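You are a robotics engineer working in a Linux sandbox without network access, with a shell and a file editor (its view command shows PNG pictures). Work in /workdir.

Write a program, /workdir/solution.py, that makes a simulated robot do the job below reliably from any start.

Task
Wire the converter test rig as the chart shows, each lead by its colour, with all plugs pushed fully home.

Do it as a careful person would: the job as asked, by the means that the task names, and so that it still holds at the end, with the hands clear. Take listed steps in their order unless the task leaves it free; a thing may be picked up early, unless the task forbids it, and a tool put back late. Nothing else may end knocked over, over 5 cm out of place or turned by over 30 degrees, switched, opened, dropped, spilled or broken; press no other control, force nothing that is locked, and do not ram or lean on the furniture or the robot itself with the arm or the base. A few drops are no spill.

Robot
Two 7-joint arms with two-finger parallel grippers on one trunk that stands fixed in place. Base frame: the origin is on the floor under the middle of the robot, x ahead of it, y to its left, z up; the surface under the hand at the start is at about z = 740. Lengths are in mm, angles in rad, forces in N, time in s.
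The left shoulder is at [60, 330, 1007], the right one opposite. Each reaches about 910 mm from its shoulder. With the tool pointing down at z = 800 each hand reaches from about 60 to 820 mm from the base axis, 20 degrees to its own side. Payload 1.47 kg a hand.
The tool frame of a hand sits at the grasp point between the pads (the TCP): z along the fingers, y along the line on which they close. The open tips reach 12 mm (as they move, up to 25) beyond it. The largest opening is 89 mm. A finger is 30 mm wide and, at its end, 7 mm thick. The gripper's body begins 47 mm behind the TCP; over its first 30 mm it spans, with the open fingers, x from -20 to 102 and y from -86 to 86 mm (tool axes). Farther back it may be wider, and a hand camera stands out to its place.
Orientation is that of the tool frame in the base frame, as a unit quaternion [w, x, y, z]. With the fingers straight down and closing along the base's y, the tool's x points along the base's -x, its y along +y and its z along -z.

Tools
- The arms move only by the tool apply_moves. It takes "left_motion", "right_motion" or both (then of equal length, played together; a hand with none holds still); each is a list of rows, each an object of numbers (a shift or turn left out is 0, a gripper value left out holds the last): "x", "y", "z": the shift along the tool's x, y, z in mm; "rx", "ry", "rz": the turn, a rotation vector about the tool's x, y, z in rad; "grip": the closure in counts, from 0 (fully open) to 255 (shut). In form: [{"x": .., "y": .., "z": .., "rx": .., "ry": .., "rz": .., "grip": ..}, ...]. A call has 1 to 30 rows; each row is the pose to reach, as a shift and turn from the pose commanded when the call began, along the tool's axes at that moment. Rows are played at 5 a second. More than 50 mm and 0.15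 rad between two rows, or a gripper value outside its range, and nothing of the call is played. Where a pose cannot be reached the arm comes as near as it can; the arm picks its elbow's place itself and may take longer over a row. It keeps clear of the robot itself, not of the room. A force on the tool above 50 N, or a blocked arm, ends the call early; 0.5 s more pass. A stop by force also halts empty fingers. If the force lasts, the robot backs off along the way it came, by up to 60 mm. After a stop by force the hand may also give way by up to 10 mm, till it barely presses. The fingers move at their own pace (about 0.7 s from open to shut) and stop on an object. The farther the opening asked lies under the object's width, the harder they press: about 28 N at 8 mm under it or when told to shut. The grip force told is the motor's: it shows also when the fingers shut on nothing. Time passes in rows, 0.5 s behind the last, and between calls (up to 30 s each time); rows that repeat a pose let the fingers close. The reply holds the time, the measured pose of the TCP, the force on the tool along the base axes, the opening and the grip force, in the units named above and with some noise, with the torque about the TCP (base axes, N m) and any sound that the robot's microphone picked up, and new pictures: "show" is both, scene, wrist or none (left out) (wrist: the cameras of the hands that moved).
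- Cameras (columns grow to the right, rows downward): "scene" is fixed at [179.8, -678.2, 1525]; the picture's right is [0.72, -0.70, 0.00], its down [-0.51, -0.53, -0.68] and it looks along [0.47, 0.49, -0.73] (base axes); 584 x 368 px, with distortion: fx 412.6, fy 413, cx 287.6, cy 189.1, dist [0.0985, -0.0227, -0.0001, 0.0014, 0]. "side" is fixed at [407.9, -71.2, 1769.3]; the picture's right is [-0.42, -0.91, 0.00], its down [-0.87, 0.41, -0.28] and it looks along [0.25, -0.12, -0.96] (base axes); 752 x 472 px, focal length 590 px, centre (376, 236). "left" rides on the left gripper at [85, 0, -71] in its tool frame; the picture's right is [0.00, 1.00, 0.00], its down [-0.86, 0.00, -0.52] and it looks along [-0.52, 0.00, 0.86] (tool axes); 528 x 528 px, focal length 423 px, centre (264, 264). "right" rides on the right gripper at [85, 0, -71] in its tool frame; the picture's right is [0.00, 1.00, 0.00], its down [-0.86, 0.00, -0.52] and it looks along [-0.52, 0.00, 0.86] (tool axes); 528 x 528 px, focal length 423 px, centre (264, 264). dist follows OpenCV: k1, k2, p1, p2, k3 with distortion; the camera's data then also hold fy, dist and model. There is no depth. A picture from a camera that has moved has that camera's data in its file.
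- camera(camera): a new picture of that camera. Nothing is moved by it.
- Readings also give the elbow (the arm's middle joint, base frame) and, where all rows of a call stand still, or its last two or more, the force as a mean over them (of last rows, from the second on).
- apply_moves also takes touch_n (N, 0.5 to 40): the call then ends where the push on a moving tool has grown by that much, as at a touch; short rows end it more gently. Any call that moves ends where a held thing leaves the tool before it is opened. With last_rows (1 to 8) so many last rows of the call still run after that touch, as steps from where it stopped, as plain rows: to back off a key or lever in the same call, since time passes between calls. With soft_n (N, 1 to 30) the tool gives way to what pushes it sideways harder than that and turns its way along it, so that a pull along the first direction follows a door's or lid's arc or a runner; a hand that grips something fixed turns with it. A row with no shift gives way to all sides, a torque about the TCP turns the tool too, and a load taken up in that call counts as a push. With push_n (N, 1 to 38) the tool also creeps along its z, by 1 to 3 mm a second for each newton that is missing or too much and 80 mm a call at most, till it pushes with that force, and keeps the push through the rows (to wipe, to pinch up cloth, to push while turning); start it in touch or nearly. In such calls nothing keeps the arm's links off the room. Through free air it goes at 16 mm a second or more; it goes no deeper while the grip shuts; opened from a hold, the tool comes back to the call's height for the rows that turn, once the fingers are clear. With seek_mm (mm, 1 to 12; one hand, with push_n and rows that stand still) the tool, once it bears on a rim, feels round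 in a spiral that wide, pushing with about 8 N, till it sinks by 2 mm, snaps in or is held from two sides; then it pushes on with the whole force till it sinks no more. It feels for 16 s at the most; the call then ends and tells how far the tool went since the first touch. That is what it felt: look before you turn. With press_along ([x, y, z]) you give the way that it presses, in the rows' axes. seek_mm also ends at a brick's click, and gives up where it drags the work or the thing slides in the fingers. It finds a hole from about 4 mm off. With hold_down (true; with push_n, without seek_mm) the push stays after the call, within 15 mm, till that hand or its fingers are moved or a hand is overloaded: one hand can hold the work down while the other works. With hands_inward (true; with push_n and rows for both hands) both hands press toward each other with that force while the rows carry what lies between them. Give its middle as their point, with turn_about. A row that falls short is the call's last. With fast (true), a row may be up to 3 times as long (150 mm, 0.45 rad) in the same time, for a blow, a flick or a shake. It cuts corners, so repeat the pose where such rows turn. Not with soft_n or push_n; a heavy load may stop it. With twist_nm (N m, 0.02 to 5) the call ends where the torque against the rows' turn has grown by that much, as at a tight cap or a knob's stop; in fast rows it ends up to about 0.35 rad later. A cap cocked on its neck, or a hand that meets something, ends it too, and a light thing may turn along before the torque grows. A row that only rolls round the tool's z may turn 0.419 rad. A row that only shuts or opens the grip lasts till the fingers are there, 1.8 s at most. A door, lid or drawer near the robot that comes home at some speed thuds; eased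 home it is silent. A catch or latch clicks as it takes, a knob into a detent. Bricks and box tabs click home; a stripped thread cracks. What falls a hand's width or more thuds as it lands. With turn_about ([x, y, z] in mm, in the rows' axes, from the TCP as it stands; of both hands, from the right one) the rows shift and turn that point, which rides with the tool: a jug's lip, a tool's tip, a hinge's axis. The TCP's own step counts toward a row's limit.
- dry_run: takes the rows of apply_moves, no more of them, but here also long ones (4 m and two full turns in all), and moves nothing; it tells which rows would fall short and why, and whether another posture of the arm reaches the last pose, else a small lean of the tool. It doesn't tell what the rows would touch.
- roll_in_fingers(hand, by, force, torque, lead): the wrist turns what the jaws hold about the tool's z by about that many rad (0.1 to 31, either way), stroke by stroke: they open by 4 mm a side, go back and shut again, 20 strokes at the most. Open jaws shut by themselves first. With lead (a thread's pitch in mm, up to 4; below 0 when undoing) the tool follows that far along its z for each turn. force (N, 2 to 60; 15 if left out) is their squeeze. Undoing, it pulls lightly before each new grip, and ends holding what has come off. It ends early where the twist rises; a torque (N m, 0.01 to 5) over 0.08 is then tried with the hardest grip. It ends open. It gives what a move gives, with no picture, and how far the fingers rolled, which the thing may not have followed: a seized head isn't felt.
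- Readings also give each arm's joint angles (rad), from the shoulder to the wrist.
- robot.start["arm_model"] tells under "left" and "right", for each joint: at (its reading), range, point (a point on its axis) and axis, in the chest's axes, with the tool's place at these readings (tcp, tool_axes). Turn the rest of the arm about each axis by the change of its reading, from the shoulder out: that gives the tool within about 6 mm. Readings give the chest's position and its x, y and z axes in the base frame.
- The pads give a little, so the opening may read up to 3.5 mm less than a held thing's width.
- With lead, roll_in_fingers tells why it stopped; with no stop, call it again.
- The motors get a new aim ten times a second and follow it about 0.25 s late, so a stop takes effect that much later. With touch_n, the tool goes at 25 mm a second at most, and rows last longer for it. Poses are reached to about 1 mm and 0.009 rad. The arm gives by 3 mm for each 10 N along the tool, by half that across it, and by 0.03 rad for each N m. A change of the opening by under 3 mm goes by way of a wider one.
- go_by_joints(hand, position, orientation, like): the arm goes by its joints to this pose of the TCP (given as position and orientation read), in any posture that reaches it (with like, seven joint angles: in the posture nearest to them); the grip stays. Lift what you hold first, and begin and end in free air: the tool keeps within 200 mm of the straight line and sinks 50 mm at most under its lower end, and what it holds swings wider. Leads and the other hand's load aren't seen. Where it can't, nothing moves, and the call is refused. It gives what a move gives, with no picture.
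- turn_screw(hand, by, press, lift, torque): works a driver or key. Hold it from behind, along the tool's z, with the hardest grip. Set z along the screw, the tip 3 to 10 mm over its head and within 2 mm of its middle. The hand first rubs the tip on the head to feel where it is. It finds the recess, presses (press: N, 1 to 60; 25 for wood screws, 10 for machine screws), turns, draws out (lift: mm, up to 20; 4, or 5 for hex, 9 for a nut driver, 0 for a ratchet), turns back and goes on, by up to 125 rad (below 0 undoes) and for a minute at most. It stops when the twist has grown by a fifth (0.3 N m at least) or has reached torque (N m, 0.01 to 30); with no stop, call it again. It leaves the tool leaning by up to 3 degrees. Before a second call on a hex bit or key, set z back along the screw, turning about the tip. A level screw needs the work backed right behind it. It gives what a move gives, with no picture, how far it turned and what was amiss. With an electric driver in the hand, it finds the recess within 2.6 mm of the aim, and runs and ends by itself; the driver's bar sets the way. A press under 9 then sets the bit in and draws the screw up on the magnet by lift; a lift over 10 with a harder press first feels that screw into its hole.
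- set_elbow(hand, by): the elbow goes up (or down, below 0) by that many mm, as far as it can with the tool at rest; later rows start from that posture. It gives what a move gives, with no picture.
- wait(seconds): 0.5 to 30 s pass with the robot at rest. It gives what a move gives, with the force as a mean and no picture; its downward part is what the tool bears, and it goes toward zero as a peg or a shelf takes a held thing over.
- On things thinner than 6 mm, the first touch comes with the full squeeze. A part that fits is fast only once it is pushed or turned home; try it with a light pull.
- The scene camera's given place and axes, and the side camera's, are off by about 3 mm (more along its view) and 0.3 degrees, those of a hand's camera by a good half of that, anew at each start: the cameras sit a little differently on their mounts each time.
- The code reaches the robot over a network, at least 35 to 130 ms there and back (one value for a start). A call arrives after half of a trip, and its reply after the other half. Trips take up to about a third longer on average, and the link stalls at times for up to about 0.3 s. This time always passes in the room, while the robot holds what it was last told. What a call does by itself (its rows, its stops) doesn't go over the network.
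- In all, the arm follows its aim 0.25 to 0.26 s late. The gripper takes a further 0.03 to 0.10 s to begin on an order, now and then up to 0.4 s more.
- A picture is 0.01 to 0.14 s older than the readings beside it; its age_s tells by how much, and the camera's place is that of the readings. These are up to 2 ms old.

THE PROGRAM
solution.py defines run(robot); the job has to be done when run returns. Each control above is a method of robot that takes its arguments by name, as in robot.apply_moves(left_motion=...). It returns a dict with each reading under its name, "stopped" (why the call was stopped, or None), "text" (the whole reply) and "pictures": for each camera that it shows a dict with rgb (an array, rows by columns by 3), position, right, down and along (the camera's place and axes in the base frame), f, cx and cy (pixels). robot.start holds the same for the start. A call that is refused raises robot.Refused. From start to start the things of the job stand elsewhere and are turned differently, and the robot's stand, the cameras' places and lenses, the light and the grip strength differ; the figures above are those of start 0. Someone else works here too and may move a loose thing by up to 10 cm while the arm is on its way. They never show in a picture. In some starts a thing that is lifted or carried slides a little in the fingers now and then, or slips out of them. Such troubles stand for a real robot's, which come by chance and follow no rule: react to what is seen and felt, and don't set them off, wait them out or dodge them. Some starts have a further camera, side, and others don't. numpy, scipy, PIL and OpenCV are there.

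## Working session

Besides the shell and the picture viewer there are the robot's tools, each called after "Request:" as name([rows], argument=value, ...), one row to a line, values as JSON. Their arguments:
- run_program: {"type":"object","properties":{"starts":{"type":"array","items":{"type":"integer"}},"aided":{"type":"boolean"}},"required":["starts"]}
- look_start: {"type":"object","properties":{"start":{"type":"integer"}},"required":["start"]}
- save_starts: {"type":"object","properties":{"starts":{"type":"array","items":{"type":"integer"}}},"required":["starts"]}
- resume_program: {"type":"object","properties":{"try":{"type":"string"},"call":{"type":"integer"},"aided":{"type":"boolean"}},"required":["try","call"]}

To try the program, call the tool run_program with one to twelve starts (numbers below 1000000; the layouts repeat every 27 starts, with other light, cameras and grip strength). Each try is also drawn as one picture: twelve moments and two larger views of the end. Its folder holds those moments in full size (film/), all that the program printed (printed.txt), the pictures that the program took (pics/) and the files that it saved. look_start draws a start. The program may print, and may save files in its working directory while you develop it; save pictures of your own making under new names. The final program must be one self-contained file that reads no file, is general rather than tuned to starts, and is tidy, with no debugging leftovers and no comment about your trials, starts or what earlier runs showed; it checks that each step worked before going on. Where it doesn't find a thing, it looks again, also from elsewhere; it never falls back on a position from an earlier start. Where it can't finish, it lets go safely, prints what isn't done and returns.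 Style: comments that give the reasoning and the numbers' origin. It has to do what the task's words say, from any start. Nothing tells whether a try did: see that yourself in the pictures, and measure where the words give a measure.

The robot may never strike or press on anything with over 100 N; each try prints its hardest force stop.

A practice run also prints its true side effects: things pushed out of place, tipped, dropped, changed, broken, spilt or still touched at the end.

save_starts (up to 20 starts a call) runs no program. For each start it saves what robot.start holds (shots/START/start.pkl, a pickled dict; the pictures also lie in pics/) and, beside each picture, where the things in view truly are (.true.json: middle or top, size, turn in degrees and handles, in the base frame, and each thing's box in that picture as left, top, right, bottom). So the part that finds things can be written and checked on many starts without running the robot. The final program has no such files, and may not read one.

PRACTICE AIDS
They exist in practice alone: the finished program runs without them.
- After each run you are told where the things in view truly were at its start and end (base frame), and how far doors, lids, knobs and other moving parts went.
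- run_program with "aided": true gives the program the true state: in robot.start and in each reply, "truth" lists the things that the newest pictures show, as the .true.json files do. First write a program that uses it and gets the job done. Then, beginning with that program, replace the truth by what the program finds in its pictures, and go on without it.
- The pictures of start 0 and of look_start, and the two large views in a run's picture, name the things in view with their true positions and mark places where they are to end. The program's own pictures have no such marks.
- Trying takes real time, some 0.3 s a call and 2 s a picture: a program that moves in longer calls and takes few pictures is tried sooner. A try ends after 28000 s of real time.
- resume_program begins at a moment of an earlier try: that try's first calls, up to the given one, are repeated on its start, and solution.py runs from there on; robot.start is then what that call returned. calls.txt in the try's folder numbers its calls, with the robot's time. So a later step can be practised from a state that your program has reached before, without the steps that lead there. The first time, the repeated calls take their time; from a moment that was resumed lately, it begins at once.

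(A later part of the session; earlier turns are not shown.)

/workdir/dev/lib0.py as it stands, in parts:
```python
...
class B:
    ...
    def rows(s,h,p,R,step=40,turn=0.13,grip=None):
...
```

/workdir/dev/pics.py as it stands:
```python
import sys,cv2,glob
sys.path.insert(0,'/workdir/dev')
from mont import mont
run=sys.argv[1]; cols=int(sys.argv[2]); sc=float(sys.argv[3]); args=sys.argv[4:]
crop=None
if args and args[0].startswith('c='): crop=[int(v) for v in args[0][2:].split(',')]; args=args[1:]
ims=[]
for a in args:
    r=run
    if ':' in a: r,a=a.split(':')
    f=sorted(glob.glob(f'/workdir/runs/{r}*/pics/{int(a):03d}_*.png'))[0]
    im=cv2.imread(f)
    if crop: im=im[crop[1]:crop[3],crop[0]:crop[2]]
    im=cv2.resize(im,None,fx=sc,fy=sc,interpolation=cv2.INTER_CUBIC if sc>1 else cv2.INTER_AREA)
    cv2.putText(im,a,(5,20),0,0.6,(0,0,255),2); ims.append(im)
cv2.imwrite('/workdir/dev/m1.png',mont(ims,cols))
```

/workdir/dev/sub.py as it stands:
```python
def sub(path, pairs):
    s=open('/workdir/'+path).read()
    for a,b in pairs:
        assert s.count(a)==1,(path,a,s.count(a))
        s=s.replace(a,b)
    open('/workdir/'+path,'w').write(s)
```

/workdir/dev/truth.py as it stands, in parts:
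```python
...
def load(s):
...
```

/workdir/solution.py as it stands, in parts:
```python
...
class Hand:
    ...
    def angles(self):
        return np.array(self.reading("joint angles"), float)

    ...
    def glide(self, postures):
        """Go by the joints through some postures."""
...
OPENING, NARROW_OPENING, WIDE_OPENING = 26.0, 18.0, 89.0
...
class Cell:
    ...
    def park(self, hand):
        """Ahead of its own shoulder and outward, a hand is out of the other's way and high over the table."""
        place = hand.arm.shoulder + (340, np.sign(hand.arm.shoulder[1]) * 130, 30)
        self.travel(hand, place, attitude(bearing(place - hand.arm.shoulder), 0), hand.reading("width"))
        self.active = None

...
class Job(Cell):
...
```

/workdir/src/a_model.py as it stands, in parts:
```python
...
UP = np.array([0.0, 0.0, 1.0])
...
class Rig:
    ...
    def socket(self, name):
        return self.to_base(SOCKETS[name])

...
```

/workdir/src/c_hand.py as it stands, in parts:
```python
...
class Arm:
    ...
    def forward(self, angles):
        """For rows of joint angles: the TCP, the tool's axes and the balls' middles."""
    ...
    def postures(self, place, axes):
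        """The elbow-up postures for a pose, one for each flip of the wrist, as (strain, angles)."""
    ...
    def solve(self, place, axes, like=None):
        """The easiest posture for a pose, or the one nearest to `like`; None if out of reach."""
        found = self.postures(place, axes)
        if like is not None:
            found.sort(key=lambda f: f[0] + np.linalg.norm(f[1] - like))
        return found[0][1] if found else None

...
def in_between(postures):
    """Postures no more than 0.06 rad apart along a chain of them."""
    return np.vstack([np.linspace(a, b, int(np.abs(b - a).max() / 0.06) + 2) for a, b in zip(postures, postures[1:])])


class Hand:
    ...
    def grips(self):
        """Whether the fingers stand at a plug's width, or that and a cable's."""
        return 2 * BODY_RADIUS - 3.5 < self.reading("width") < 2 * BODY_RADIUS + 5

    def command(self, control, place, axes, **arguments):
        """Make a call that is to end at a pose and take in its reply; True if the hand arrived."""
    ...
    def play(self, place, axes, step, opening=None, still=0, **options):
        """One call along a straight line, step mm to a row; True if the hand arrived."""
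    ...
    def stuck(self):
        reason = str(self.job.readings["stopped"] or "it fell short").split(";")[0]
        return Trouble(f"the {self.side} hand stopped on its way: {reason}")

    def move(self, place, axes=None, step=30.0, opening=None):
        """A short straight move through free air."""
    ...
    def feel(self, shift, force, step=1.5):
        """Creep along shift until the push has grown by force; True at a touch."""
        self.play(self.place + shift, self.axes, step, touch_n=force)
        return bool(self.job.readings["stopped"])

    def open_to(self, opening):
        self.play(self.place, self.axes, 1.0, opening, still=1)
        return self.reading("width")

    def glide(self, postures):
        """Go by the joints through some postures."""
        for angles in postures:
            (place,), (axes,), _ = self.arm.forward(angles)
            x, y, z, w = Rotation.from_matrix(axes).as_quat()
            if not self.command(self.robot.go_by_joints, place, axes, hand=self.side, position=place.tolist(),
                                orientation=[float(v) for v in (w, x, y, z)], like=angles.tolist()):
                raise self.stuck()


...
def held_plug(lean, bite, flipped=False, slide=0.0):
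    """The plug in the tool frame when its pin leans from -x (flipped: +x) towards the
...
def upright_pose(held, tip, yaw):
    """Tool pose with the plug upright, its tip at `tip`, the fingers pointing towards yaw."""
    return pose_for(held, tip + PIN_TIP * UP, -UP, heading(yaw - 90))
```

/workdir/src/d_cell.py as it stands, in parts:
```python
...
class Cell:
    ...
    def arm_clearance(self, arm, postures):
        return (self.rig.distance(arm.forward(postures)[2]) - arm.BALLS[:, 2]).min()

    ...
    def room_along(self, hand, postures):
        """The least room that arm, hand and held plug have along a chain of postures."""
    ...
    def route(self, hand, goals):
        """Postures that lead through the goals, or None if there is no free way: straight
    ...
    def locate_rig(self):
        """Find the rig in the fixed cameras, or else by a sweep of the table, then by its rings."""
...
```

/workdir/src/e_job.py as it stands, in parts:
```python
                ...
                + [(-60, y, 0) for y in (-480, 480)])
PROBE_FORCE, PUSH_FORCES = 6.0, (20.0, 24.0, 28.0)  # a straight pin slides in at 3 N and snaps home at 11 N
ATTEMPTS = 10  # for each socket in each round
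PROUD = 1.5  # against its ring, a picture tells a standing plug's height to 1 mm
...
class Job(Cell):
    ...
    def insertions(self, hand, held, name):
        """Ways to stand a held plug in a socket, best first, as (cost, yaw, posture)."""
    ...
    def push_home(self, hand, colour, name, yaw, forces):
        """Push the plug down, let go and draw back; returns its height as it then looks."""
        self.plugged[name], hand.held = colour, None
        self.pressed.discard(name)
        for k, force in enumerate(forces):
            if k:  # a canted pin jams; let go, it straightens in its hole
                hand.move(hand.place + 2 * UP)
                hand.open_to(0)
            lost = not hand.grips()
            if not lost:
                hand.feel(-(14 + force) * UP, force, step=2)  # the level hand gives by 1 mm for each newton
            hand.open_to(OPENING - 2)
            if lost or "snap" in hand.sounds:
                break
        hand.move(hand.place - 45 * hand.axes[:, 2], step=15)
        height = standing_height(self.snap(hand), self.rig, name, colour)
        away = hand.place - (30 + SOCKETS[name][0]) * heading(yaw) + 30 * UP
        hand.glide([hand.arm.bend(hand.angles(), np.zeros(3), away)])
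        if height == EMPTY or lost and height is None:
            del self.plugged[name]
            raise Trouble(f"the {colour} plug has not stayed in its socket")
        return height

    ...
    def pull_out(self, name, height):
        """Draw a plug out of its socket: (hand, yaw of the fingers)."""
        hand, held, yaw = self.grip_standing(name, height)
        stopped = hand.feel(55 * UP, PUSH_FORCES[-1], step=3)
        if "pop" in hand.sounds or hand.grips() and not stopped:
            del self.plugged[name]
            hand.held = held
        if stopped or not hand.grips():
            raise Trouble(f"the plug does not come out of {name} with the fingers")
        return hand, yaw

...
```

```bash
cd /workdir; for r in 014_start16 016_start20; do echo == $r; grep -n -B7 -A5 REFUSED runs/$r/trace.txt | cut -c1-200; done; sed -n 335,372p runs/021_start125/calls.txt | tr '\n' ';'
```

```text
== 014_start16
136-103 apply_moves R n=1 t=150.9 p=[714, -170, 878] q=[0.12, 0.79, 0.02, 2.05, -0.28, -1.0, 0.06] e=1178 w=12.1 F=[0.4, -0.7, -0.7]
137-104 camera right
138-105 apply_moves R n=1 t=152.0 p=[724, -190, 879] q=[0.07, 0.8, 0.01, 2.02, -0.35, -0.99, 0.09] e=1173 w=12.1 F=[-1.1, -0.2, 0.1]
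139-106 camera right
140-   > fit_held [held[-6.5  0.7 25.4] lean9.2/0.00, [[262.9, 392.2], [263.1, 309.7], [263.1, 407.4]]]
141-107 go_by_joints R n=0 t=154.0 p=[704, -189, 882] q=[0.3, 0.56, -0.0, 2.15, 0.26, -0.61, -0.49] e=1228 w=12.1 F=[-0.7, 0.3, 0.2]
142-108 go_by_joints R n=0 t=155.5 p=[687, -195, 884] q=[0.4, 0.43, -0.06, 2.09, 0.78, -0.18, -1.0] e=1251 w=12.1 F=[-0.5, -0.1, -0.4]
143:109 go_by_joints REFUSED it found no way there; nothing moved
144-   # CONVERTER IN +: the right arm refused a move: it found no way there; nothing moved.
145-110 go_by_joints R n=0 t=157.3 p=[651, -196, 861] q=[0.32, 0.36, -0.08, 2.08, 0.56, 0.26, -0.53] e=1264 w=12.1 F=[-0.3, -0.1, -0.8]
146-111 go_by_joints R n=0 t=158.6 p=[614, -192, 836] q=[0.26, 0.41, -0.06, 1.95, 0.31, 0.66, -0.05] e=1254 w=12.1 F=[0.7, -0.6, -0.3]
147-112 go_by_joints R n=0 t=160.0 p=[576, -185, 809] q=[0.25, 0.52, -0.0, 1.79, 0.09, 0.98, 0.43] e=1235 w=12.1 F=[0.1, 0.7, 0.3]
148-113 apply_moves R n=12 t=163.2 p=[576, -185, 778] q=[0.25, 0.57, 0.0, 1.8, 0.1, 0.91, 0.42] e=1225 w=12.1 F=[0.3, -0.5, -0.5] {'stopped': "stopped in row 12 (right hand): the force on the tool cha
== 016_start20
995-713 camera right
996-714 apply_moves R n=1 t=1009.0 p=[703, -159, 885] q=[0.39, 0.75, -0.03, 2.09, 0.28, -1.0, -0.08] e=1186 w=12.2 F=[0.2, 0.4, 0.3]
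997-715 camera right
998-   > fit_held [held[-8.6 -0.2 24.7] lean9.4/-0.01, [[271.0, 402.0], [273.3, 321.7], [273.1, 415.7]]]
999-716 go_by_joints R n=0 t=1010.4 p=[703, -161, 916] q=[0.39, 0.7, -0.03, 2.11, 0.3, -1.03, -0.08] e=1199 w=12.2 F=[-0.5, 0.1, -1.0]
1000-717 go_by_joints R n=0 t=1011.8 p=[708, -164, 920] q=[0.28, 0.54, -0.11, 2.14, -0.25, -0.68, 0.49] e=1231 w=12.2 F=[0.7, 1.0, -0.3]
1001-718 go_by_joints R n=0 t=1013.2 p=[712, -158, 924] q=[0.25, 0.45, -0.15, 1.99, -0.82, -0.25, 1.09] e=1249 w=12.2 F=[-0.9, 0.6, -1.1]
1002:719 go_by_joints REFUSED it found no way there; nothing moved
1003-   # AMMETER A: the right arm refused a move: it found no way there; nothing moved.
1004-720 go_by_joints R n=0 t=1014.9 p=[678, -161, 889] q=[0.3, 0.39, -0.04, 1.98, -0.57, 0.26, 0.62] e=1257 w=12.2 F=[0.1, 0.2, 0.1]
1005-721 go_by_joints R n=0 t=1016.2 p=[646, -166, 849] q=[0.33, 0.49, -0.0, 1.79, -0.29, 0.72, 0.17] e=1241 w=12.2 F=[-0.2, -0.7, 0.5]
1006-722 go_by_joints R n=0 t=1017.4 p=[615, -175, 810] q=[0.29, 0.64, 0.01, 1.58, -0.07, 1.07, -0.28] e=1208 w=12.2 F=[3.4, -0.9, 2.6]
1007-723 apply_moves R n=12 t=1019.3 p=[618, -176, 799] q=[0.28, 0.67, 0.01, 1.57, -0.07, 1.05, -0.29] e=1203 w=12.2 F=[3.2, -0.9, 2.1] {'stopped': "stopped in row 7 (right hand): the force on the too
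335 462.8 s camera;336 463.8 s apply_moves;337 463.9 s camera;338 466.4 s apply_moves;339 469.7 s apply_moves;340 470.9 s apply_moves;341 470.9 s camera;342 472.3 s apply_moves;343 474.0 s go_by_joints;344 475.4 s go_by_joints;345 476.7 s go_by_joints;346 477.7 s go_by_joints;347 477.7 s camera;348 478.6 s apply_moves;349 478.7 s camera;350 479.5 s apply_moves;351 479.5 s camera;352 481.0 s go_by_joints;353 481.0 s camera;354 482.1 s apply_moves;355 485.7 s apply_moves;356 488.1 s apply_moves;357 489.3 s apply_moves;358 490.4 s apply_moves;359 490.5 s camera;360 492.3 s go_by_joints;361 494.8 s go_by_joints;362 497.2 s go_by_joints;363 498.6 s apply_moves;364 498.6 s camera;365 499.8 s go_by_joints;366 499.9 s camera;367 502.1 s apply_moves;368 503.6 s go_by_joints;369 503.6 s camera;370 504.8 s apply_moves;371 504.8 s camera;372 506.8 s apply_moves;
```

```bash
cd /workdir; cat dev/build.sh; cat > dev/singular.py <<'EOF'
# ---- dev: map the refusals of go_by_joints near the wrist's singularity ----
def run(robot):
    job=Job(robot); rng=np.random.default_rng(1)
    for h in job.hands.values(): job.park(h)
    hand=job.hands['right']; f=open('sing.txt','w')
    base=np.array([0.3,0.25,-0.05,1.9,0,0,0])
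    for k in range(150):
        q=base+rng.normal(0,0.05,7); sg=rng.choice([-1,1]) if k%25==0 else sg
        q[4]=sg*(np.pi/2+rng.uniform(-0.9,0.9)); q[5]=rng.uniform(-0.6,0.6); q[6]=-q[4]+rng.normal(0,.2)
        try: hand.glide([q]); r='ok'; d=np.abs(hand.angles()-q).max()
        except Trouble as t: r='REFUSED' if 'refused' in str(t) else 'short'; d=-1
        f.write(f"{r} {np.hypot(np.sin(q[5]),np.cos(q[4])):.2f} {d:.2f} {q.round(2).tolist()}\n"); f.flush()
EOF
sh dev/build.sh dev/singular.py; tail -3 solution.py
```

```text
cd /workdir; cat src/a_model.py src/b_vision.py src/b2_held.py src/c_hand.py src/d_cell.py src/e_job.py $@ > solution.py; python3 -m py_compile solution.py
        try: hand.glide([q]); r='ok'; d=np.abs(hand.angles()-q).max()
        except Trouble as t: r='REFUSED' if 'refused' in str(t) else 'short'; d=-1
        f.write(f"{r} {np.hypot(np.sin(q[5]),np.cos(q[4])):.2f} {d:.2f} {q.round(2).tolist()}\n"); f.flush()
```

Request:
run_program(starts=[0])

```text
start 0: the program ran to its end; ended at 274 s after 152 calls; force stops 0; side effects: none; picture: runs/023_start0/film.png
truly, at the start (base frame, mm): red patch lead middle [672.0, 57.0, 751.0]; red banana plug middle [579.0, 36.0, 754.0], turned -93.0 degrees; red banana plug middle [578.0, 76.0, 754.0], turned 91.0 degrees; yellow patch lead middle [560.0, -188.0, 751.0]; yellow banana plug middle [539.0, -95.0, 754.0], turned 177.0 degrees; yellow banana plug middle [579.0, -95.0, 754.0], turned 4.0 degrees; black patch lead middle [671.0, 142.0, 750.0]; black banana plug middle [558.0, 121.0, 754.0], turned -90.0 degrees; black banana plug middle [558.0, 161.0, 754.0], turned 91.0 degrees; green patch lead middle [677.0, -463.0, 751.0]; green banana plug middle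 [583.0, -484.0, 754.0], turned -96.0 degrees; green banana plug middle [583.0, -444.0, 754.0], turned 96.0 degrees; blue patch lead middle [683.0, -548.0, 751.0]; blue banana plug middle [584.0, -569.0, 754.0], turned -91.0 degrees; blue banana plug middle [584.0, -529.0, 754.0], turned -90.0 degrees; test rig kit board middle [660.0, -203.0, 744.0], turned -89.0 degrees
truly, at the end (base frame, mm): red patch lead middle [672.0, 57.0, 751.0]; red banana plug middle [579.0, 36.0, 754.0], turned -93.0 degrees; red banana plug middle [578.0, 76.0, 754.0], turned 91.0 degrees; yellow patch lead middle [560.0, -188.0, 751.0]; yellow banana plug middle [539.0, -95.0, 754.0], turned 177.0 degrees; yellow banana plug middle [579.0, -95.0, 754.0], turned 4.0 degrees; black patch lead middle [671.0, 142.0, 750.0]; black banana plug middle [558.0, 121.0, 754.0], turned -90.0 degrees; black banana plug middle [558.0, 161.0, 754.0], turned 91.0 degrees; green patch lead middle [677.0, -463.0, 751.0]; green banana plug middle [583.0, -484.0, 754.0], turned -96.0 degrees; green banana plug middle [583.0, -444.0, 754.0], turned 96.0 degrees; blue patch lead middle [683.0, -548.0, 751.0]; blue banana plug middle [584.0, -569.0, 754.0], turned -91.0 degrees; blue banana plug middle [584.0, -529.0, 754.0], turned -90.0 degrees; converter test rig middle [720.0, -203.0, 783.0], turned -89.0 degrees
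```

```bash
cd /workdir; cut -d' ' -f1 runs/023_start0/sing.txt | sort | uniq -c; sort -k2 -n runs/023_start0/sing.txt | head -24; grep -n -B1 REFUSED runs/023_start0/sing.txt | head -30; cp dev/final_021.py solution.py
```

```text
    150 ok
ok 0.09 0.01 [0.33, 0.27, 0.06, 1.84, -1.65, -0.04, 1.84]
ok 0.09 0.05 [0.29, 0.29, -0.07, 1.89, -1.64, -0.06, 1.49]
ok 0.10 0.01 [0.26, 0.3, -0.04, 1.94, -1.67, -0.0, 1.61]
ok 0.10 0.05 [0.23, 0.22, 0.03, 1.84, -1.63, -0.08, 1.42]
ok 0.14 0.01 [0.32, 0.22, -0.04, 1.8, -1.6, 0.14, 1.38]
ok 0.14 0.02 [0.25, 0.2, -0.07, 1.85, -1.7, -0.05, 1.69]
ok 0.14 0.03 [0.28, 0.29, -0.08, 1.88, 1.47, -0.1, -1.21]
ok 0.15 0.01 [0.22, 0.21, 0.0, 1.88, 1.72, 0.04, -1.78]
ok 0.15 0.01 [0.23, 0.25, -0.12, 1.96, -1.49, 0.12, 1.85]
ok 0.15 0.05 [0.35, 0.14, -0.06, 1.79, -1.65, 0.12, 1.67]
ok 0.16 0.01 [0.32, 0.17, -0.09, 1.94, -1.73, 0.0, 1.67]
ok 0.16 0.02 [0.35, 0.28, -0.08, 1.87, -1.41, -0.03, 1.45]
ok 0.21 0.03 [0.38, 0.23, 0.14, 1.9, -1.65, 0.19, 1.94]
ok 0.21 0.08 [0.34, 0.2, -0.11, 1.93, -1.78, 0.01, 1.46]
ok 0.21 0.14 [0.18, 0.29, -0.01, 1.94, -1.56, -0.21, 1.71]
ok 0.26 0.02 [0.31, 0.24, -0.01, 1.82, -1.34, -0.12, 1.35]
ok 0.27 0.01 [0.33, 0.34, -0.11, 1.9, -1.59, 0.27, 1.58]
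ok 0.27 0.02 [0.27, 0.27, -0.17, 2.06, -1.81, 0.14, 1.93]
ok 0.27 0.02 [0.33, 0.3, -0.09, 1.9, -1.31, 0.05, 1.46]
ok 0.28 0.00 [0.34, 0.18, 0.05, 1.93, -1.86, 0.02, 1.78]
ok 0.28 0.07 [0.32, 0.26, -0.1, 2.04, -1.81, -0.16, 1.84]
ok 0.28 0.12 [0.26, 0.28, -0.14, 1.85, -1.37, -0.19, 1.18]
ok 0.30 0.02 [0.39, 0.19, -0.03, 1.89, 1.26, 0.03, -1.37]
ok 0.30 0.04 [0.27, 0.26, -0.06, 1.94, -1.87, -0.05, 2.0]
```

```bash
cd /workdir; cat > dev/flip.py <<'EOF'
# ---- dev: wrist flips over the sockets, to see which ones go_by_joints refuses ----
def run(robot):
    job=Job(robot); f=open('flip.txt','w')
    for h in job.hands.values(): job.park(h)
    job.locate_rig()
    hand=job.hands['right']; job.active=hand; hand.open_to(12)
    def say(*a): print(*a,file=f); f.flush()
    for name in ('CONVERTER IN +','AMMETER A','LOAD 2','CONVERTER OUT -','LOAD 1'):
      for lean in (9,15):
        hand.held=held_plug(lean,5.3)
        opts=job.insertions(hand,hand.held,name)
        a=[o for o in opts if o[2][5]<0][:2]; b=[o for o in opts if o[2][5]>0][:2]
        say(name,lean,[(round(o[0],1),round(o[1]-job.rig.yaw),o[2][4:].round(1).tolist()) for o in a+b])
        for o in [x for p in zip(a,b) for x in p]+a[:1]:
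            goal=hand.arm.solve(*upright_pose(hand.held,job.rig.socket(name)+35*UP,o[1]),like=o[2])
            ps=job.route(hand,[goal]) if goal is not None else None
            if not ps: say('  no route'); continue
            for q in ps:
                q0=hand.angles()
                try: hand.glide([q])
                except Trouble as t:
                    say('  ',str(t)[:50],q0.round(2).tolist(),q.round(2).tolist(),'room',round(job.room_along(hand,[q0,q])),round(job.arm_clearance(hand.arm,in_between([q0,q]))))
            say('  done',len(ps),round(float(np.abs(hand.angles()-goal).max()),2))
EOF
sh dev/build.sh dev/flip.py
```

```text
(no output)
```

Request:
run_program(starts=[16])

```text
start 16: the program ran to its end; ended at 319 s after 210 calls; force stops 0; side effects: none; picture: runs/024_start16/film.png
truly, at the start (base frame, mm): red patch lead middle [666.0, 111.0, 751.0]; red banana plug middle [573.0, 88.0, 754.0], turned -91.0 degrees; red banana plug middle [572.0, 128.0, 754.0], turned 93.0 degrees; yellow patch lead middle [559.0, -137.0, 751.0]; yellow banana plug middle [537.0, -44.0, 754.0], turned 178.0 degrees; yellow banana plug middle [577.0, -43.0, 754.0], turned 5.0 degrees; black patch lead middle [663.0, 195.0, 750.0]; black banana plug middle [550.0, 172.0, 754.0], turned -89.0 degrees; black banana plug middle [549.0, 212.0, 754.0], turned 92.0 degrees; green patch lead middle [682.0, -409.0, 751.0]; green banana plug middle [589.0, -432.0, 754.0], turned -95.0 degrees; green banana plug middle [588.0, -392.0, 754.0], turned 97.0 degrees; blue patch lead middle [690.0, -494.0, 751.0]; blue banana plug middle [592.0, -517.0, 754.0], turned -90.0 degrees; blue banana plug middle [591.0, -477.0, 754.0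], turned -89.0 degrees
truly, at the end (base frame, mm): red patch lead middle [666.0, 111.0, 751.0]; red banana plug middle [573.0, 88.0, 754.0], turned -91.0 degrees; red banana plug middle [572.0, 128.0, 754.0], turned 93.0 degrees; yellow patch lead middle [559.0, -137.0, 751.0]; yellow banana plug middle [537.0, -44.0, 754.0], turned 178.0 degrees; yellow banana plug middle [577.0, -43.0, 754.0], turned 5.0 degrees; black patch lead middle [663.0, 195.0, 750.0]; black banana plug middle [550.0, 172.0, 754.0], turned -89.0 degrees; black banana plug middle [549.0, 212.0, 754.0], turned 92.0 degrees; green patch lead middle [682.0, -409.0, 751.0]; green banana plug middle [589.0, -432.0, 754.0], turned -95.0 degrees; green banana plug middle [588.0, -392.0, 754.0], turned 97.0 degrees; blue patch lead middle [690.0, -494.0, 751.0]; blue banana plug middle [592.0, -517.0, 754.0], turned -90.0 degrees; blue banana plug middle [591.0, -477.0, 754.0], turned -89.0 degrees; test rig kit board middle [660.0, -150.0, 744.0], turned -88.0 degrees
```

```bash
cd /workdir; cp dev/final_021.py solution.py; cut -c1-230 runs/024_start16/flip.txt
```

```text
CONVERTER IN + 9 []
CONVERTER IN + 15 [(np.float64(2.5), 20, [-0.3, -1.1, 0.1]), (np.float64(2.6), 0, [0.4, -1.1, -0.0]), (np.float64(3.7), 20, [2.9, 0.8, -2.9]), (np.float64(4.2), 0, [-2.8, 0.8, 2.9])]
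  done 3 0.02
  done 5 0.05
  done 5 0.0
  done 5 0.04
  done 5 0.01
AMMETER A 9 [(np.float64(9.7), 20, [0.2, -1.2, 0.9]), (np.float64(11.6), 10, [0.4, -1.0, 0.9]), (np.float64(5.1), 40, [2.6, 1.1, -2.9]), (np.float64(5.8), 30, [2.9, 1.0, -2.9])]
  done 1 0.01
  done 5 0.01
  done 5 0.63
  done 5 0.0
  done 5 0.72
AMMETER A 15 [(np.float64(1.9), 30, [-0.3, -1.1, 0.0]), (np.float64(1.9), 20, [0.0, -1.2, -0.0]), (np.float64(3.9), 40, [2.5, 0.9, -2.9]), (np.float64(4.0), 50, [2.2, 0.9, -2.7])]
  done 2 0.01
  done 5 0.01
  done 5 0.01
  done 5 0.01
  done 5 0.01
LOAD 2 9 [(np.float64(7.0), -10, [0.4, -1.0, 1.3]), (np.float64(7.4), 0, [0.2, -1.3, 1.2]), (np.float64(3.9), 30, [2.2, 1.1, -2.9]), (np.float64(3.9), 20, [2.6, 1.2, -2.9])]
  done 2 0.01
  done 5 0.01
  done 5 0.86
  done 5 0.01
  done 5 0.97
LOAD 2 15 [(np.float64(1.3), 0, [-0.0, -1.3, 0.0]), (np.float64(1.8), -10, [0.3, -1.3, 0.0]), (np.float64(2.9), 20, [2.5, 1.0, -2.9]), (np.float64(3.0), 30, [2.2, 1.0, -2.8])]
  done 3 0.0
  done 5 0.02
  done 5 0.01
  done 5 0.01
  done 5 0.01
CONVERTER OUT - 9 [(np.float64(6.7), -10, [0.5, -0.8, 1.2]), (np.float64(6.9), 0, [0.4, -1.1, 1.1]), (np.float64(3.6), -10, [-2.7, 1.2, 2.9]), (np.float64(3.7), -20, [-2.3, 1.1, 2.9])]
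  done 1 0.01
  done 5 0.02
   the right arm refused a move: it found no way ther [0.11, 0.6, -0.07, 2.29, -0.29, -0.91, 0.54] [0.27, 0.83, 0.0, 2.21, 0.25, -1.32, -0.03] room 29 47
  done 5 0.57
  done 5 0.0
  done 5 1.83
CONVERTER OUT - 15 [(np.float64(0.7), 0, [0.3, -1.2, 0.0]), (np.float64(1.2), 10, [-0.1, -1.3, 0.0]), (np.float64(2.6), -10, [-2.6, 1.0, 2.9]), (np.float64(2.6), -20, [-2.3, 1.0, 2.8])]
  done 5 0.01
  done 5 0.02
  done 5 0.01
  done 5 0.01
  done 5 0.01
LOAD 1 9 [(np.float64(8.1), 0, [0.3, -1.2, 1.2]), (np.float64(8.5), -10, [0.4, -0.9, 1.3]), (np.float64(4.3), 30, [2.4, 1.2, -2.9]), (np.float64(4.4), 20, [2.7, 1.2, -2.9])]
  done 1 0.0
  done 5 0.01
  done 5 0.9
  done 5 0.01
  done 5 1.29
LOAD 1 15 [(np.float64(1.9), 10, [-0.2, -1.3, 0.1]), (np.float64(2.5), 20, [-0.6, -1.2, 0.1]), (np.float64(3.1), 30, [2.3, 1.0, -2.8]), (np.float64(3.1), 20, [2.6, 1.0, -2.9])]
  done 4 0.01
  done 5 0.01
  done 5 0.01
  done 5 0.01
  done 5 0.01
```

```bash
cd /workdir; python3 - <<'EOF'
s=open('dev/flip.py').read()
s=s.replace("('CONVERTER IN +','AMMETER A','LOAD 2','CONVERTER OUT -','LOAD 1')","('AMMETER A','CONVERTER OUT -')").replace("(9,15)","(9,)")
s=s.replace("""                try: hand.glide([q])
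""","""                try:
                    hand.glide([q])
                    say('     ',np.round(hand.place).tolist(),q.round(2).tolist(),*(['GOT',hand.angles().round(2).tolist(),round(job.arm_clearance(hand.arm,hand.angles()))] if np.abs(hand.angles()-q).max()>0.1 else []),round(job.arm_clearance(hand.arm,q)))
""")
s=s.replace("    def say(","    print(hand.arm.low,hand.arm.high,file=f)\n    def say(")
s=s.replace("o[2][4:].round(1)","o[2].round(1)")
open('dev/flip.py','w').write(s)
EOF
sh dev/build.sh dev/flip.py
```

```text
(no output)
```

Request:
run_program(starts=[16])

```text
start 16: the program ran to its end; ended at 89 s after 58 calls; force stops 0; side effects: none; picture: runs/025_start16/film.png
truly, at the start (base frame, mm): red patch lead middle [666.0, 111.0, 751.0]; red banana plug middle [573.0, 88.0, 754.0], turned -91.0 degrees; red banana plug middle [572.0, 128.0, 754.0], turned 93.0 degrees; yellow patch lead middle [559.0, -137.0, 751.0]; yellow banana plug middle [537.0, -44.0, 754.0], turned 178.0 degrees; yellow banana plug middle [577.0, -43.0, 754.0], turned 5.0 degrees; black patch lead middle [663.0, 195.0, 750.0]; black banana plug middle [550.0, 172.0, 754.0], turned -89.0 degrees; black banana plug middle [549.0, 212.0, 754.0], turned 92.0 degrees; green patch lead middle [682.0, -409.0, 751.0]; green banana plug middle [589.0, -432.0, 754.0], turned -95.0 degrees; green banana plug middle [588.0, -392.0, 754.0], turned 97.0 degrees; blue patch lead middle [690.0, -494.0, 751.0]; blue banana plug middle [592.0, -517.0, 754.0], turned -90.0 degrees; blue banana plug middle [591.0, -477.0, 754.0], turned -89.0 degrees
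truly, at the end (base frame, mm): red patch lead middle [666.0, 111.0, 751.0]; red banana plug middle [573.0, 88.0, 754.0], turned -91.0 degrees; red banana plug middle [572.0, 128.0, 754.0], turned 93.0 degrees; yellow patch lead middle [559.0, -137.0, 751.0]; yellow banana plug middle [537.0, -44.0, 754.0], turned 178.0 degrees; yellow banana plug middle [577.0, -43.0, 754.0], turned 5.0 degrees; black patch lead middle [663.0, 195.0, 750.0]; black banana plug middle [550.0, 172.0, 754.0], turned -89.0 degrees; black banana plug middle [549.0, 212.0, 754.0], turned 92.0 degrees; green patch lead middle [682.0, -409.0, 751.0]; green banana plug middle [589.0, -432.0, 754.0], turned -94.0 degrees; green banana plug middle [588.0, -392.0, 754.0], turned 97.0 degrees; blue patch lead middle [690.0, -494.0, 751.0]; blue banana plug middle [592.0, -517.0, 754.0], turned -90.0 degrees; blue banana plug middle [591.0, -477.0, 754.0], turned -89.0 degrees; converter test rig middle [720.0, -148.0, 783.0], turned -88.0 degrees
```

```bash
cd /workdir; cp dev/final_021.py solution.py; cut -c1-330 runs/025_start16/flip.txt
```

```text
[-3.05433 -2.02458 -3.05433  0.55    -3.05433 -1.65806 -3.05433] [3.05433 2.05949 3.05433 3.15905 3.05433 3.10669 3.05433]
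AMMETER A 9 [(np.float64(9.8), 20, [1.1, 1.4, -0.9, 2.0, 0.2, -1.2, 0.9]), (np.float64(11.6), 10, [1.3, 1.4, -0.9, 2.1, 0.4, -1.0, 0.9]), (np.float64(5.1), 40, [0.3, 0.6, -0.1, 2.1, 2.6, 1.1, -2.9]), (np.float64(5.8), 30, [0.6, 0.6, -0.3, 2.1, 2.9, 1.0, -2.9])]
      [649.0, -134.0, 982.0] [0.21, 0.15, 0.11, 2.19, -0.02, 0.04, 0.01] 317
      [655.0, -109.0, 930.0] [0.3, 0.42, 0.06, 2.29, -0.0, -0.68, 0.01] 187
      [662.0, -84.0, 875.0] [0.39, 0.85, 0.0, 2.1, 0.01, -1.23, -0.0] GOT [-0.2, 1.04, 0.73, 2.11, -0.04, -1.22, -0.61] 41 53
  done 3 0.73
      [664.0, -78.0, 880.0] [-0.07, 0.75, 0.69, 2.12, 0.46, -0.86, -1.06] 127
      [669.0, -77.0, 884.0] [0.05, 0.56, 0.57, 2.0, 0.96, -0.39, -1.5] 200
      [673.0, -83.0, 885.0] [0.09, 0.48, 0.38, 1.89, 1.49, 0.09, -1.95] 238
      [671.0, -89.0, 881.0] [0.13, 0.47, 0.17, 1.94, 2.03, 0.55, -2.4] 225
      [666.0, -91.0, 875.0] [0.22, 0.5, 0.02, 2.1, 2.53, 0.94, -2.84] 184
  done 5 0.01
      [671.0, -89.0, 881.0] [0.29, 0.45, 0.01, 1.95, 2.11, 0.54, -2.29] 226
      [673.0, -83.0, 885.0] [0.4, 0.46, 0.06, 1.87, 1.64, 0.11, -1.73] 239
      [670.0, -76.0, 885.0] [0.52, 0.54, 0.1, 1.93, 1.17, -0.36, -1.18] 199
      [665.0, -75.0, 880.0] [0.57, 0.68, 0.08, 2.04, 0.75, -0.82, -0.63] 123
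      [661.0, -80.0, 875.0] [0.52, 0.86, 0.0, 2.07, 0.34, -1.22, -0.07] GOT [0.01, 1.0, 0.63, 2.03, 0.25, -1.32, -0.56] 42 52
  done 5 0.63
      [665.0, -75.0, 880.0] [0.19, 0.74, 0.52, 2.01, 0.74, -0.92, -1.02] 126
      [669.0, -76.0, 884.0] [0.32, 0.57, 0.34, 1.9, 1.23, -0.44, -1.48] 203
      [672.0, -83.0, 885.0] [0.38, 0.47, 0.1, 1.85, 1.79, 0.06, -1.95] 243
      [670.0, -88.0, 881.0] [0.45, 0.45, -0.14, 1.97, 2.35, 0.52, -2.41] 229
      [664.0, -88.0, 875.0] [0.6, 0.49, -0.29, 2.14, 2.85, 0.94, -2.87] 189
  done 5 0.01
      [670.0, -89.0, 881.0] [0.55, 0.45, -0.25, 1.98, 2.31, 0.54, -2.3] 227
      [672.0, -82.0, 885.0] [0.58, 0.47, -0.13, 1.87, 1.7, 0.11, -1.72] 237
      [669.0, -76.0, 884.0] [0.61, 0.54, -0.0, 1.95, 1.1, -0.37, -1.15] 193
      [664.0, -76.0, 880.0] [0.55, 0.67, 0.04, 2.1, 0.55, -0.83, -0.58] 120
      [662.0, -84.0, 875.0] [0.39, 0.85, 0.0, 2.1, 0.01, -1.23, -0.0] GOT [-0.2, 1.04, 0.73, 2.11, -0.04, -1.22, -0.61] 41 53
  done 5 0.73
CONVERTER OUT - 9 [(np.float64(6.7), -10, [1.4, 1.6, -1.1, 2.2, 0.5, -0.8, 1.2]), (np.float64(7.0), 0, [1.2, 1.5, -1.0, 2.2, 0.4, -1.1, 1.1]), (np.float64(3.6), -10, [0.1, 0.6, 0.2, 2.2, -2.7, 1.2, 2.9]), (np.float64(3.7), -20, [0.4, 0.6, 0.0, 2.1, -2.3, 1.1, 2.9])]
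      [663.0, -130.0, 873.0] [-0.01, 0.91, 0.49, 2.14, 0.17, -1.3, -0.44] 44
      [664.0, -175.0, 871.0] [0.2, 0.86, 0.25, 2.14, 0.38, -1.32, -0.26] 46
      [665.0, -221.0, 869.0] [0.4, 0.86, 0.01, 2.13, 0.57, -1.29, -0.09] 46
  done 3 0.01
      [665.0, -221.0, 907.0] [0.42, 0.8, -0.01, 2.15, 0.58, -1.33, -0.08] 64
      [669.0, -230.0, 912.0] [0.25, 0.53, -0.1, 2.34, -0.01, -0.95, 0.51] 137
      [675.0, -232.0, 917.0] [0.14, 0.35, -0.15, 2.23, -0.67, -0.4, 1.09] 218
      [677.0, -224.0, 920.0] [0.16, 0.29, -0.06, 2.05, -1.31, 0.13, 1.68] 278
      [671.0, -218.0, 915.0] [0.23, 0.3, 0.07, 2.09, -1.98, 0.61, 2.27] 266
      [665.0, -220.0, 908.0] [0.21, 0.35, 0.12, 2.28, -2.59, 1.05, 2.85] 210
      [665.0, -221.0, 869.0] [0.2, 0.43, 0.12, 2.25, -2.6, 1.03, 2.86] 187
  done 7 0.01
      [672.0, -218.0, 876.0] [0.2, 0.38, 0.09, 2.08, -2.06, 0.6, 2.28] 238
      [677.0, -224.0, 881.0] [0.12, 0.38, -0.02, 2.01, -1.45, 0.12, 1.71] 252
      [677.0, -232.0, 879.0] [0.07, 0.45, -0.11, 2.15, -0.86, -0.4, 1.13] 194
      [671.0, -232.0, 874.0] [0.13, 0.6, -0.09, 2.29, -0.29, -0.92, 0.55] 118
      [665.0, -224.0, 869.0] [0.27, 0.83, 0.0, 2.21, 0.25, -1.32, -0.03] GOT [1.3, 1.6, -1.27, 2.3, 0.16, -1.05, 1.42] 87 47
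  done 5 1.45
      [664.0, -224.0, 907.0] [1.31, 1.58, -1.31, 2.33, 0.18, -1.06, 1.42] 106
      [668.0, -225.0, 912.0] [1.33, 1.13, -1.33, 2.34, -0.22, -0.79, 1.7] GOT [1.31, 1.07, -1.27, 2.35, -0.14, -0.78, 1.57] 161 169
      [673.0, -229.0, 916.0] [1.04, 0.53, -1.07, 2.2, -0.78, -0.36, 1.97] GOT [1.02, 0.51, -1.03, 2.22, -0.69, -0.34, 1.86] 236 239
      [674.0, -222.0, 918.0] [0.81, 0.35, -0.65, 2.05, -1.3, 0.25, 2.24] 280
      [670.0, -216.0, 914.0] [0.64, 0.36, -0.3, 2.07, -1.81, 0.71, 2.51] 255
      [666.0, -217.0, 908.0] [0.43, 0.4, -0.02, 2.21, -2.28, 1.08, 2.78] 207
      [666.0, -217.0, 869.0] [0.42, 0.47, -0.02, 2.18, -2.3, 1.06, 2.79] 183
  done 7 0.02
      [673.0, -216.0, 876.0] [0.37, 0.4, -0.05, 2.02, -1.75, 0.63, 2.2] 240
      [678.0, -224.0, 880.0] [0.27, 0.37, -0.15, 2.03, -1.15, 0.16, 1.63] 251
      [676.0, -231.0, 878.0] [0.22, 0.42, -0.19, 2.21, -0.56, -0.36, 1.06] 196
      [670.0, -229.0, 873.0] [0.29, 0.6, -0.12, 2.32, 0.05, -0.91, 0.48] 118
      [665.0, -221.0, 869.0] [0.4, 0.86, 0.01, 2.13, 0.57, -1.29, -0.09] GOT [1.49, 1.76, -1.38, 2.33, 0.03, -0.73, 1.74] 110 46
  done 5 1.83
```

```bash
cd /workdir; awk '{printf "%s:%s:%s ", $1,$2,substr($4,1,2)} NR%20==0{print ""}' runs/021_start125/calls.txt | sed -n 13,18p; ls runs/021_start125/pics | tail -50 | tr '\n' ' '; cat dev/t11.py
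```

```text
241:333.7:ap 242:334.9:ap 243:334.9:ca 244:335.9:go 245:337.8:go 246:339.6:go 247:341.0:ap 248:341.0:ca 249:342.1:go 250:342.2:ca 251:345.1:ap 252:346.6:go 253:346.7:ca 254:347.6:ap 255:347.7:ca 256:349.5:ap 257:351.9:ap 258:353.0:ap 259:353.1:ca 260:354.4:ap 
261:355.6:go 262:356.7:go 263:359.2:go 264:360.6:go 265:361.8:go 266:362.8:go 267:362.9:ca 268:364.1:ap 269:367.8:ap 270:370.9:ap 271:372.0:ap 272:373.2:ap 273:373.2:ca 274:374.3:go 275:377.1:go 276:378.8:go 277:381.4:go 278:382.4:go 279:383.4:go 280:385.0:go 
281:385.1:ca 282:386.1:ap 283:386.2:ca 284:388.8:ap 285:391.2:ap 286:392.7:ap 287:392.8:ca 288:394.9:ap 289:396.4:go 290:398.0:go 291:399.7:go 292:401.0:go 293:402.1:go 294:402.1:ca 295:403.1:ap 296:403.2:ca 297:404.8:ap 298:404.8:ca 299:406.8:go 300:408.5:go 
301:412.5:ap 302:413.6:ap 303:414.8:ap 304:416.6:go 305:418.1:ap 306:418.2:ca 307:419.9:go 308:421.5:go 309:421.5:ca 310:425.0:ap 311:426.8:go 312:428.6:go 313:430.5:go 314:430.6:ca 315:431.7:ap 316:431.8:ca 317:434.7:ap 318:440.3:ap 319:441.1:ap 320:442.2:ap 
321:442.3:ca 322:444.1:ap 323:445.7:go 324:449.3:ap 325:450.5:ap 326:452.0:ap 327:453.7:go 328:455.4:go 329:456.9:ap 330:457.0:ca 331:458.2:go 332:458.2:ca 333:461.2:ap 334:462.8:go 335:462.8:ca 336:463.8:ap 337:463.9:ca 338:466.4:ap 339:469.7:ap 340:470.9:ap 
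341:470.9:ca 342:472.3:ap 343:474.0:go 344:475.4:go 345:476.7:go 346:477.7:go 347:477.7:ca 348:478.6:ap 349:478.7:ca 350:479.5:ap 351:479.5:ca 352:481.0:go 353:481.0:ca 354:482.1:ap 355:485.7:ap 356:488.1:ap 357:489.3:ap 358:490.4:ap 359:490.5:ca 360:492.3:go 
339_right.json 339_right.png 349_right.json 349_right.png 352_right.json 352_right.png 358_right.json 358_right.png 360_right.json 360_right.png 365_right.json 365_right.png 377_right.json 377_right.png 379_right.json 379_right.png 382_right.json 382_right.png 384_right.json 384_right.png 388_right.json 388_right.png 395_right.json 395_right.png 397_right.json 397_right.png 399_right.json 399_right.png 401_right.json 401_right.png 407_right.json 407_right.png 412_right.json 412_right.png 415_right.json 415_right.png 418_right.json 418_right.png 420_right.json 420_right.png 424_right.json 424_right.png 431_right.json 431_right.png 438_right.json 438_right.png 442_right.json 442_right.png 444_right.json 444_right.png from off import *
# pics.py by call numbers: t11.py cols scale RUN:from-to ...
ims=[]
for a in sys.argv[3:]:
    r,rg=a.split(':'); lo,hi=map(int,(rg+'-'+rg).split('-')[:2]); R=Run(r)
    for i,p in R.pics.items():
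        if lo<=p[4]<=hi:
            im=cv2.resize(cv2.imread(p[0]),None,fx=float(sys.argv[2]),fy=float(sys.argv[2]),interpolation=cv2.INTER_AREA); cv2.putText(im,f"{r[-3:]} n{p[4]} p{i}",(5,20),0,0.6,(0,0,255),2); ims.append(im)
cv2.imwrite('m1.png',mont(ims,int(sys.argv[1]))); print(len(ims))
```

```bash
cd /workdir; python3 - <<'EOF'
import glob,cv2,numpy as np,json
calls=[int(l.split()[0]) for l in open('runs/021_start125/calls.txt') if 'camera' in l]
pics=sorted(p for p in glob.glob('runs/021_start125/pics/*.png') if not p.split('/')[-1].startswith('000'))
print(len(calls),len(pics))
ims=[]
for c,p in zip(calls,pics):
    if 280<=c<=335:
        im=cv2.resize(cv2.imread(p),None,fx=.55,fy=.55,interpolation=cv2.INTER_AREA); cv2.putText(im,f"{c} {p[-13:-4]}",(5,20),0,0.6,(0,0,255),2); ims.append(im)
        j=json.load(open(p[:-4]+'.json')); print(c,p[-13:],np.round(j['position']),np.round(j['along'],2))
while len(ims)%5: ims.append(ims[0]*0)
cv2.imwrite('dev/m1.png',np.vstack([np.hstack(ims[i:i+5]) for i in range(0,len(ims),5)]))
EOF
```

```text
101 101
281 321_right.png [ 603. -467.  892.] [-0.72  0.03 -0.69]
283 323_right.png [ 598. -546.  892.] [-0.72  0.03 -0.69]
287 327_right.png [ 603. -506.  823.] [-0.72  0.03 -0.69]
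294 334_right.png [ 533. -364.  967.] [ 0.68  0.09 -0.73]
296 336_right.png [ 531. -352.  977.] [ 0.68  0.09 -0.73]
298 339_right.png [ 535. -375.  978.] [ 0.68  0.09 -0.73]
306 349_right.png [ 572. -317. 1046.] [-0. -0. -1.]
309 352_right.png [ 507. -413. 1031.] [ 0.24  0.02 -0.97]
314 358_right.png [ 513. -214.  935.] [ 0.14 -0.48 -0.87]
316 360_right.png [ 530. -287.  935.] [ 0.14 -0.48 -0.87]
321 365_right.png [ 562. -250.  866.] [ 0.18 -0.66 -0.73]
330 377_right.png [ 555. -281. 1047.] [-0.2  -0.   -0.98]
332 379_right.png [ 554. -371. 1047.] [-0.2   0.   -0.98]
335 382_right.png [ 533. -278.  951.] [-0.18 -0.1  -0.98]
```

View /workdir/dev/m1.png

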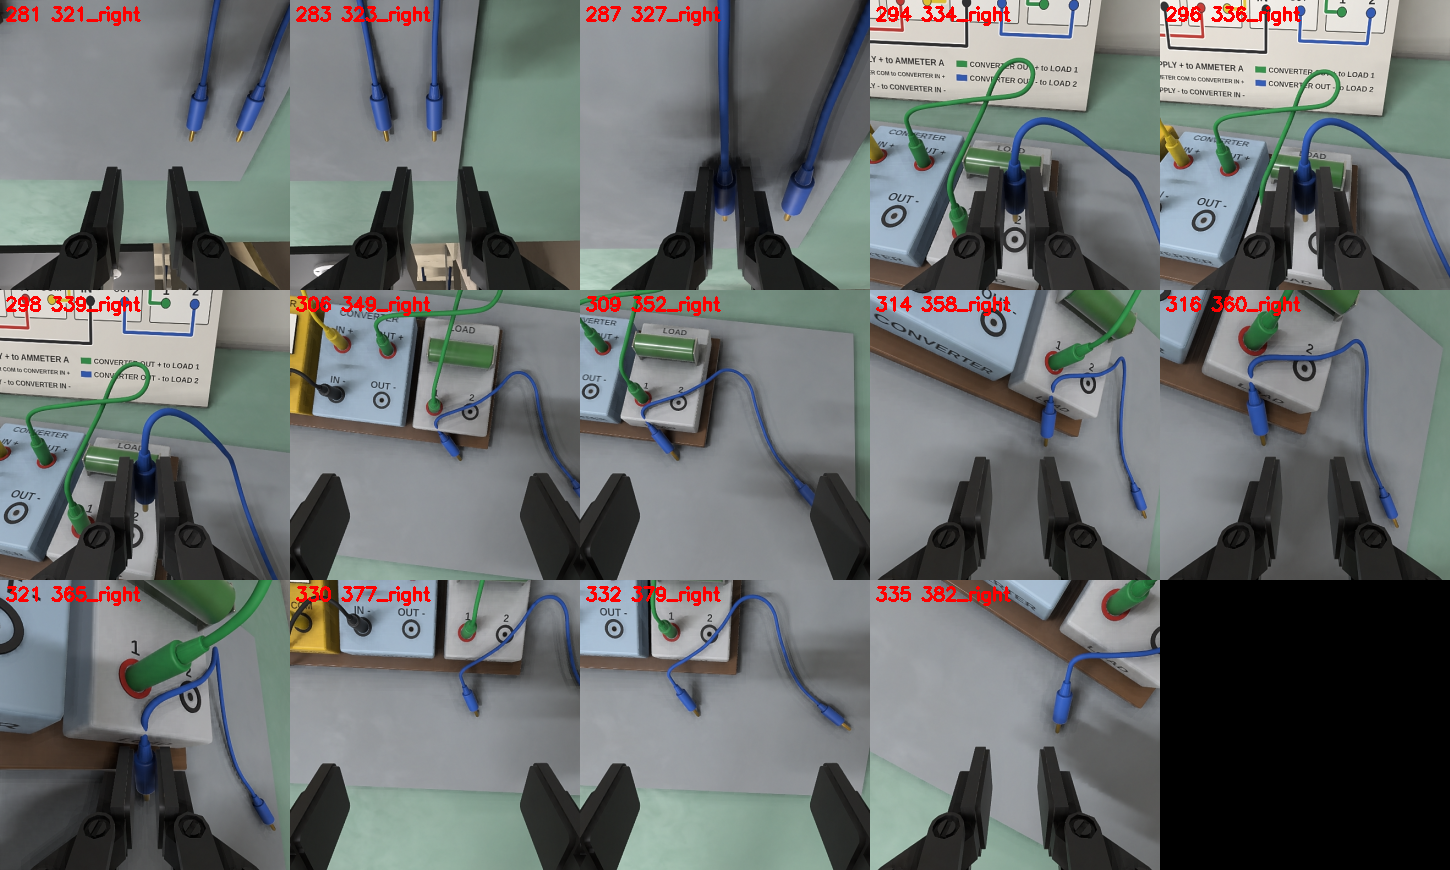

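```bash
cd /workdir/dev; python3 - <<'EOF'
from sub import sub
sub('src/c_hand.py',[('''        """Go by the joints through some postures."""
        for angles in postures:
            (place,), (axes,), _ = self.arm.forward(angles)
            x, y, z, w = Rotation.from_matrix(axes).as_quat()
            if not self.command(self.robot.go_by_joints, place, axes, hand=self.side, position=place.tolist(),
                                orientation=[float(v) for v in (w, x, y, z)], like=angles.tolist()):
                raise self.stuck()
''','''        """Go by the joints through some postures.  Where the robot finds no way for a
        short stretch that has been checked for room, the hand feels its way there in rows."""
        for angles in postures:
            (place,), (axes,), _ = self.arm.forward(angles)
            x, y, z, w = Rotation.from_matrix(axes).as_quat()
            try:
                arrived = self.command(self.robot.go_by_joints, place, axes, hand=self.side, position=place.tolist(),
                                       orientation=[float(v) for v in (w, x, y, z)], like=angles.tolist())
            except Trouble:
                if np.abs(angles - self.angles()).max() > 1.0:  # over a long way the elbow would roll down
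                    raise
                arrived = self.play(place, axes, 10.0, touch_n=10)
            if not arrived:
                raise self.stuck()
''')])
sub('src/e_job.py',[('''        for k, force in enumerate(forces):
            if k:  # a canted pin jams; let go, it straightens in its hole
                hand.move(hand.place + 2 * UP)
                hand.open_to(0)
            lost = not hand.grips()
            if not lost:
                hand.feel(-(14 + force) * UP, force, step=2)  # the level hand gives by 1 mm for each newton
            hand.open_to(OPENING - 2)
            if lost or "snap" in hand.sounds:
                break
''','''        for k, force in enumerate(forces):
            if k:  # a canted pin jams, or snaps in up to 1 mm short; let go, it straightens in its hole
                hand.move(hand.place + 2 * UP)
                hand.open_to(0)
            lost, caught = not hand.grips(), k and "snap" in hand.sounds
            if not lost:
                force = SEATING_FORCE if caught else force
                hand.feel(-(14 + force) * UP, force, step=2)  # the level hand gives by 1 mm for each newton
            hand.open_to(OPENING - 2)
            if lost or caught:
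                break
'''),('''PROBE_FORCE, PUSH_FORCES = 6.0, (20.0, 24.0, 28.0)  # a straight pin slides in at 3 N and snaps home at 11 N
''','''# A straight pin slides in at 3 N and snaps home at 11 N.  One more push after the snap seats the shoulder.
PROBE_FORCE, SEATING_FORCE = 6.0, 17.0
PUSH_FORCES = (20.0, 24.0, 28.0, SEATING_FORCE)
'''),('''hand.feel(55 * UP, PUSH_FORCES[-1], step=3)''','''hand.feel(55 * UP, max(PUSH_FORCES), step=3)''')])
EOF
cd ..; grep -n "PUSH_FORCES" src/*.py; sed -i 's/s.f.write(f"{s.n} {name} REFUSED {e}\\n")/s.f.write(f"{s.n} {name} REFUSED {e} {np.round(kw.get(\x27like\x27,[]),2).tolist()} {np.round(kw.get(\x27position\x27,[])).tolist()}\\n")/' dev/trace.py; grep -n REFUSED dev/trace.py; sh dev/build.sh; awk 'length>120' solution.py; md5sum solution.py
```

```text
src/e_job.py:22:PUSH_FORCES = (20.0, 24.0, 28.0, SEATING_FORCE)
src/e_job.py:412:                height = self.push_home(hand, colour, name, yaw, PUSH_FORCES)
src/e_job.py:445:        height = self.push_home(hand, colour, name, yaw, PUSH_FORCES[1:])
src/e_job.py:457:        stopped = hand.feel(55 * UP, max(PUSH_FORCES), step=3)
13:                s.f.write(f"{s.n} {name} REFUSED {e} {np.round(kw.get('like',[]),2).tolist()} {np.round(kw.get('position',[])).tolist()}\n"); s.f.flush(); raise
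7a241d1114d2182b04fa855d38e20840  solution.py
```

```bash
cd /workdir; cat > dev/refuse.py <<'EOF'
# ---- dev: refuse some go_by_joints calls at random ----
class _Rf:
    def __init__(s,r): s._r=r; s.start=r.start; s.Refused=r.Refused; s.rng=np.random.default_rng(5); s.n=0
    def __getattr__(s,name): return getattr(s._r,name)
    def go_by_joints(s,**kw):
        s.n+=1
        if s.n>25 and s.rng.random()<0.12: raise s.Refused('made-up refusal')
        return s._r.go_by_joints(**kw)
_run2=run
def run(robot): _run2(_Rf(robot))
EOF
sh dev/build.sh dev/trace.py dev/refuse.py
```

```text
(no output)
```

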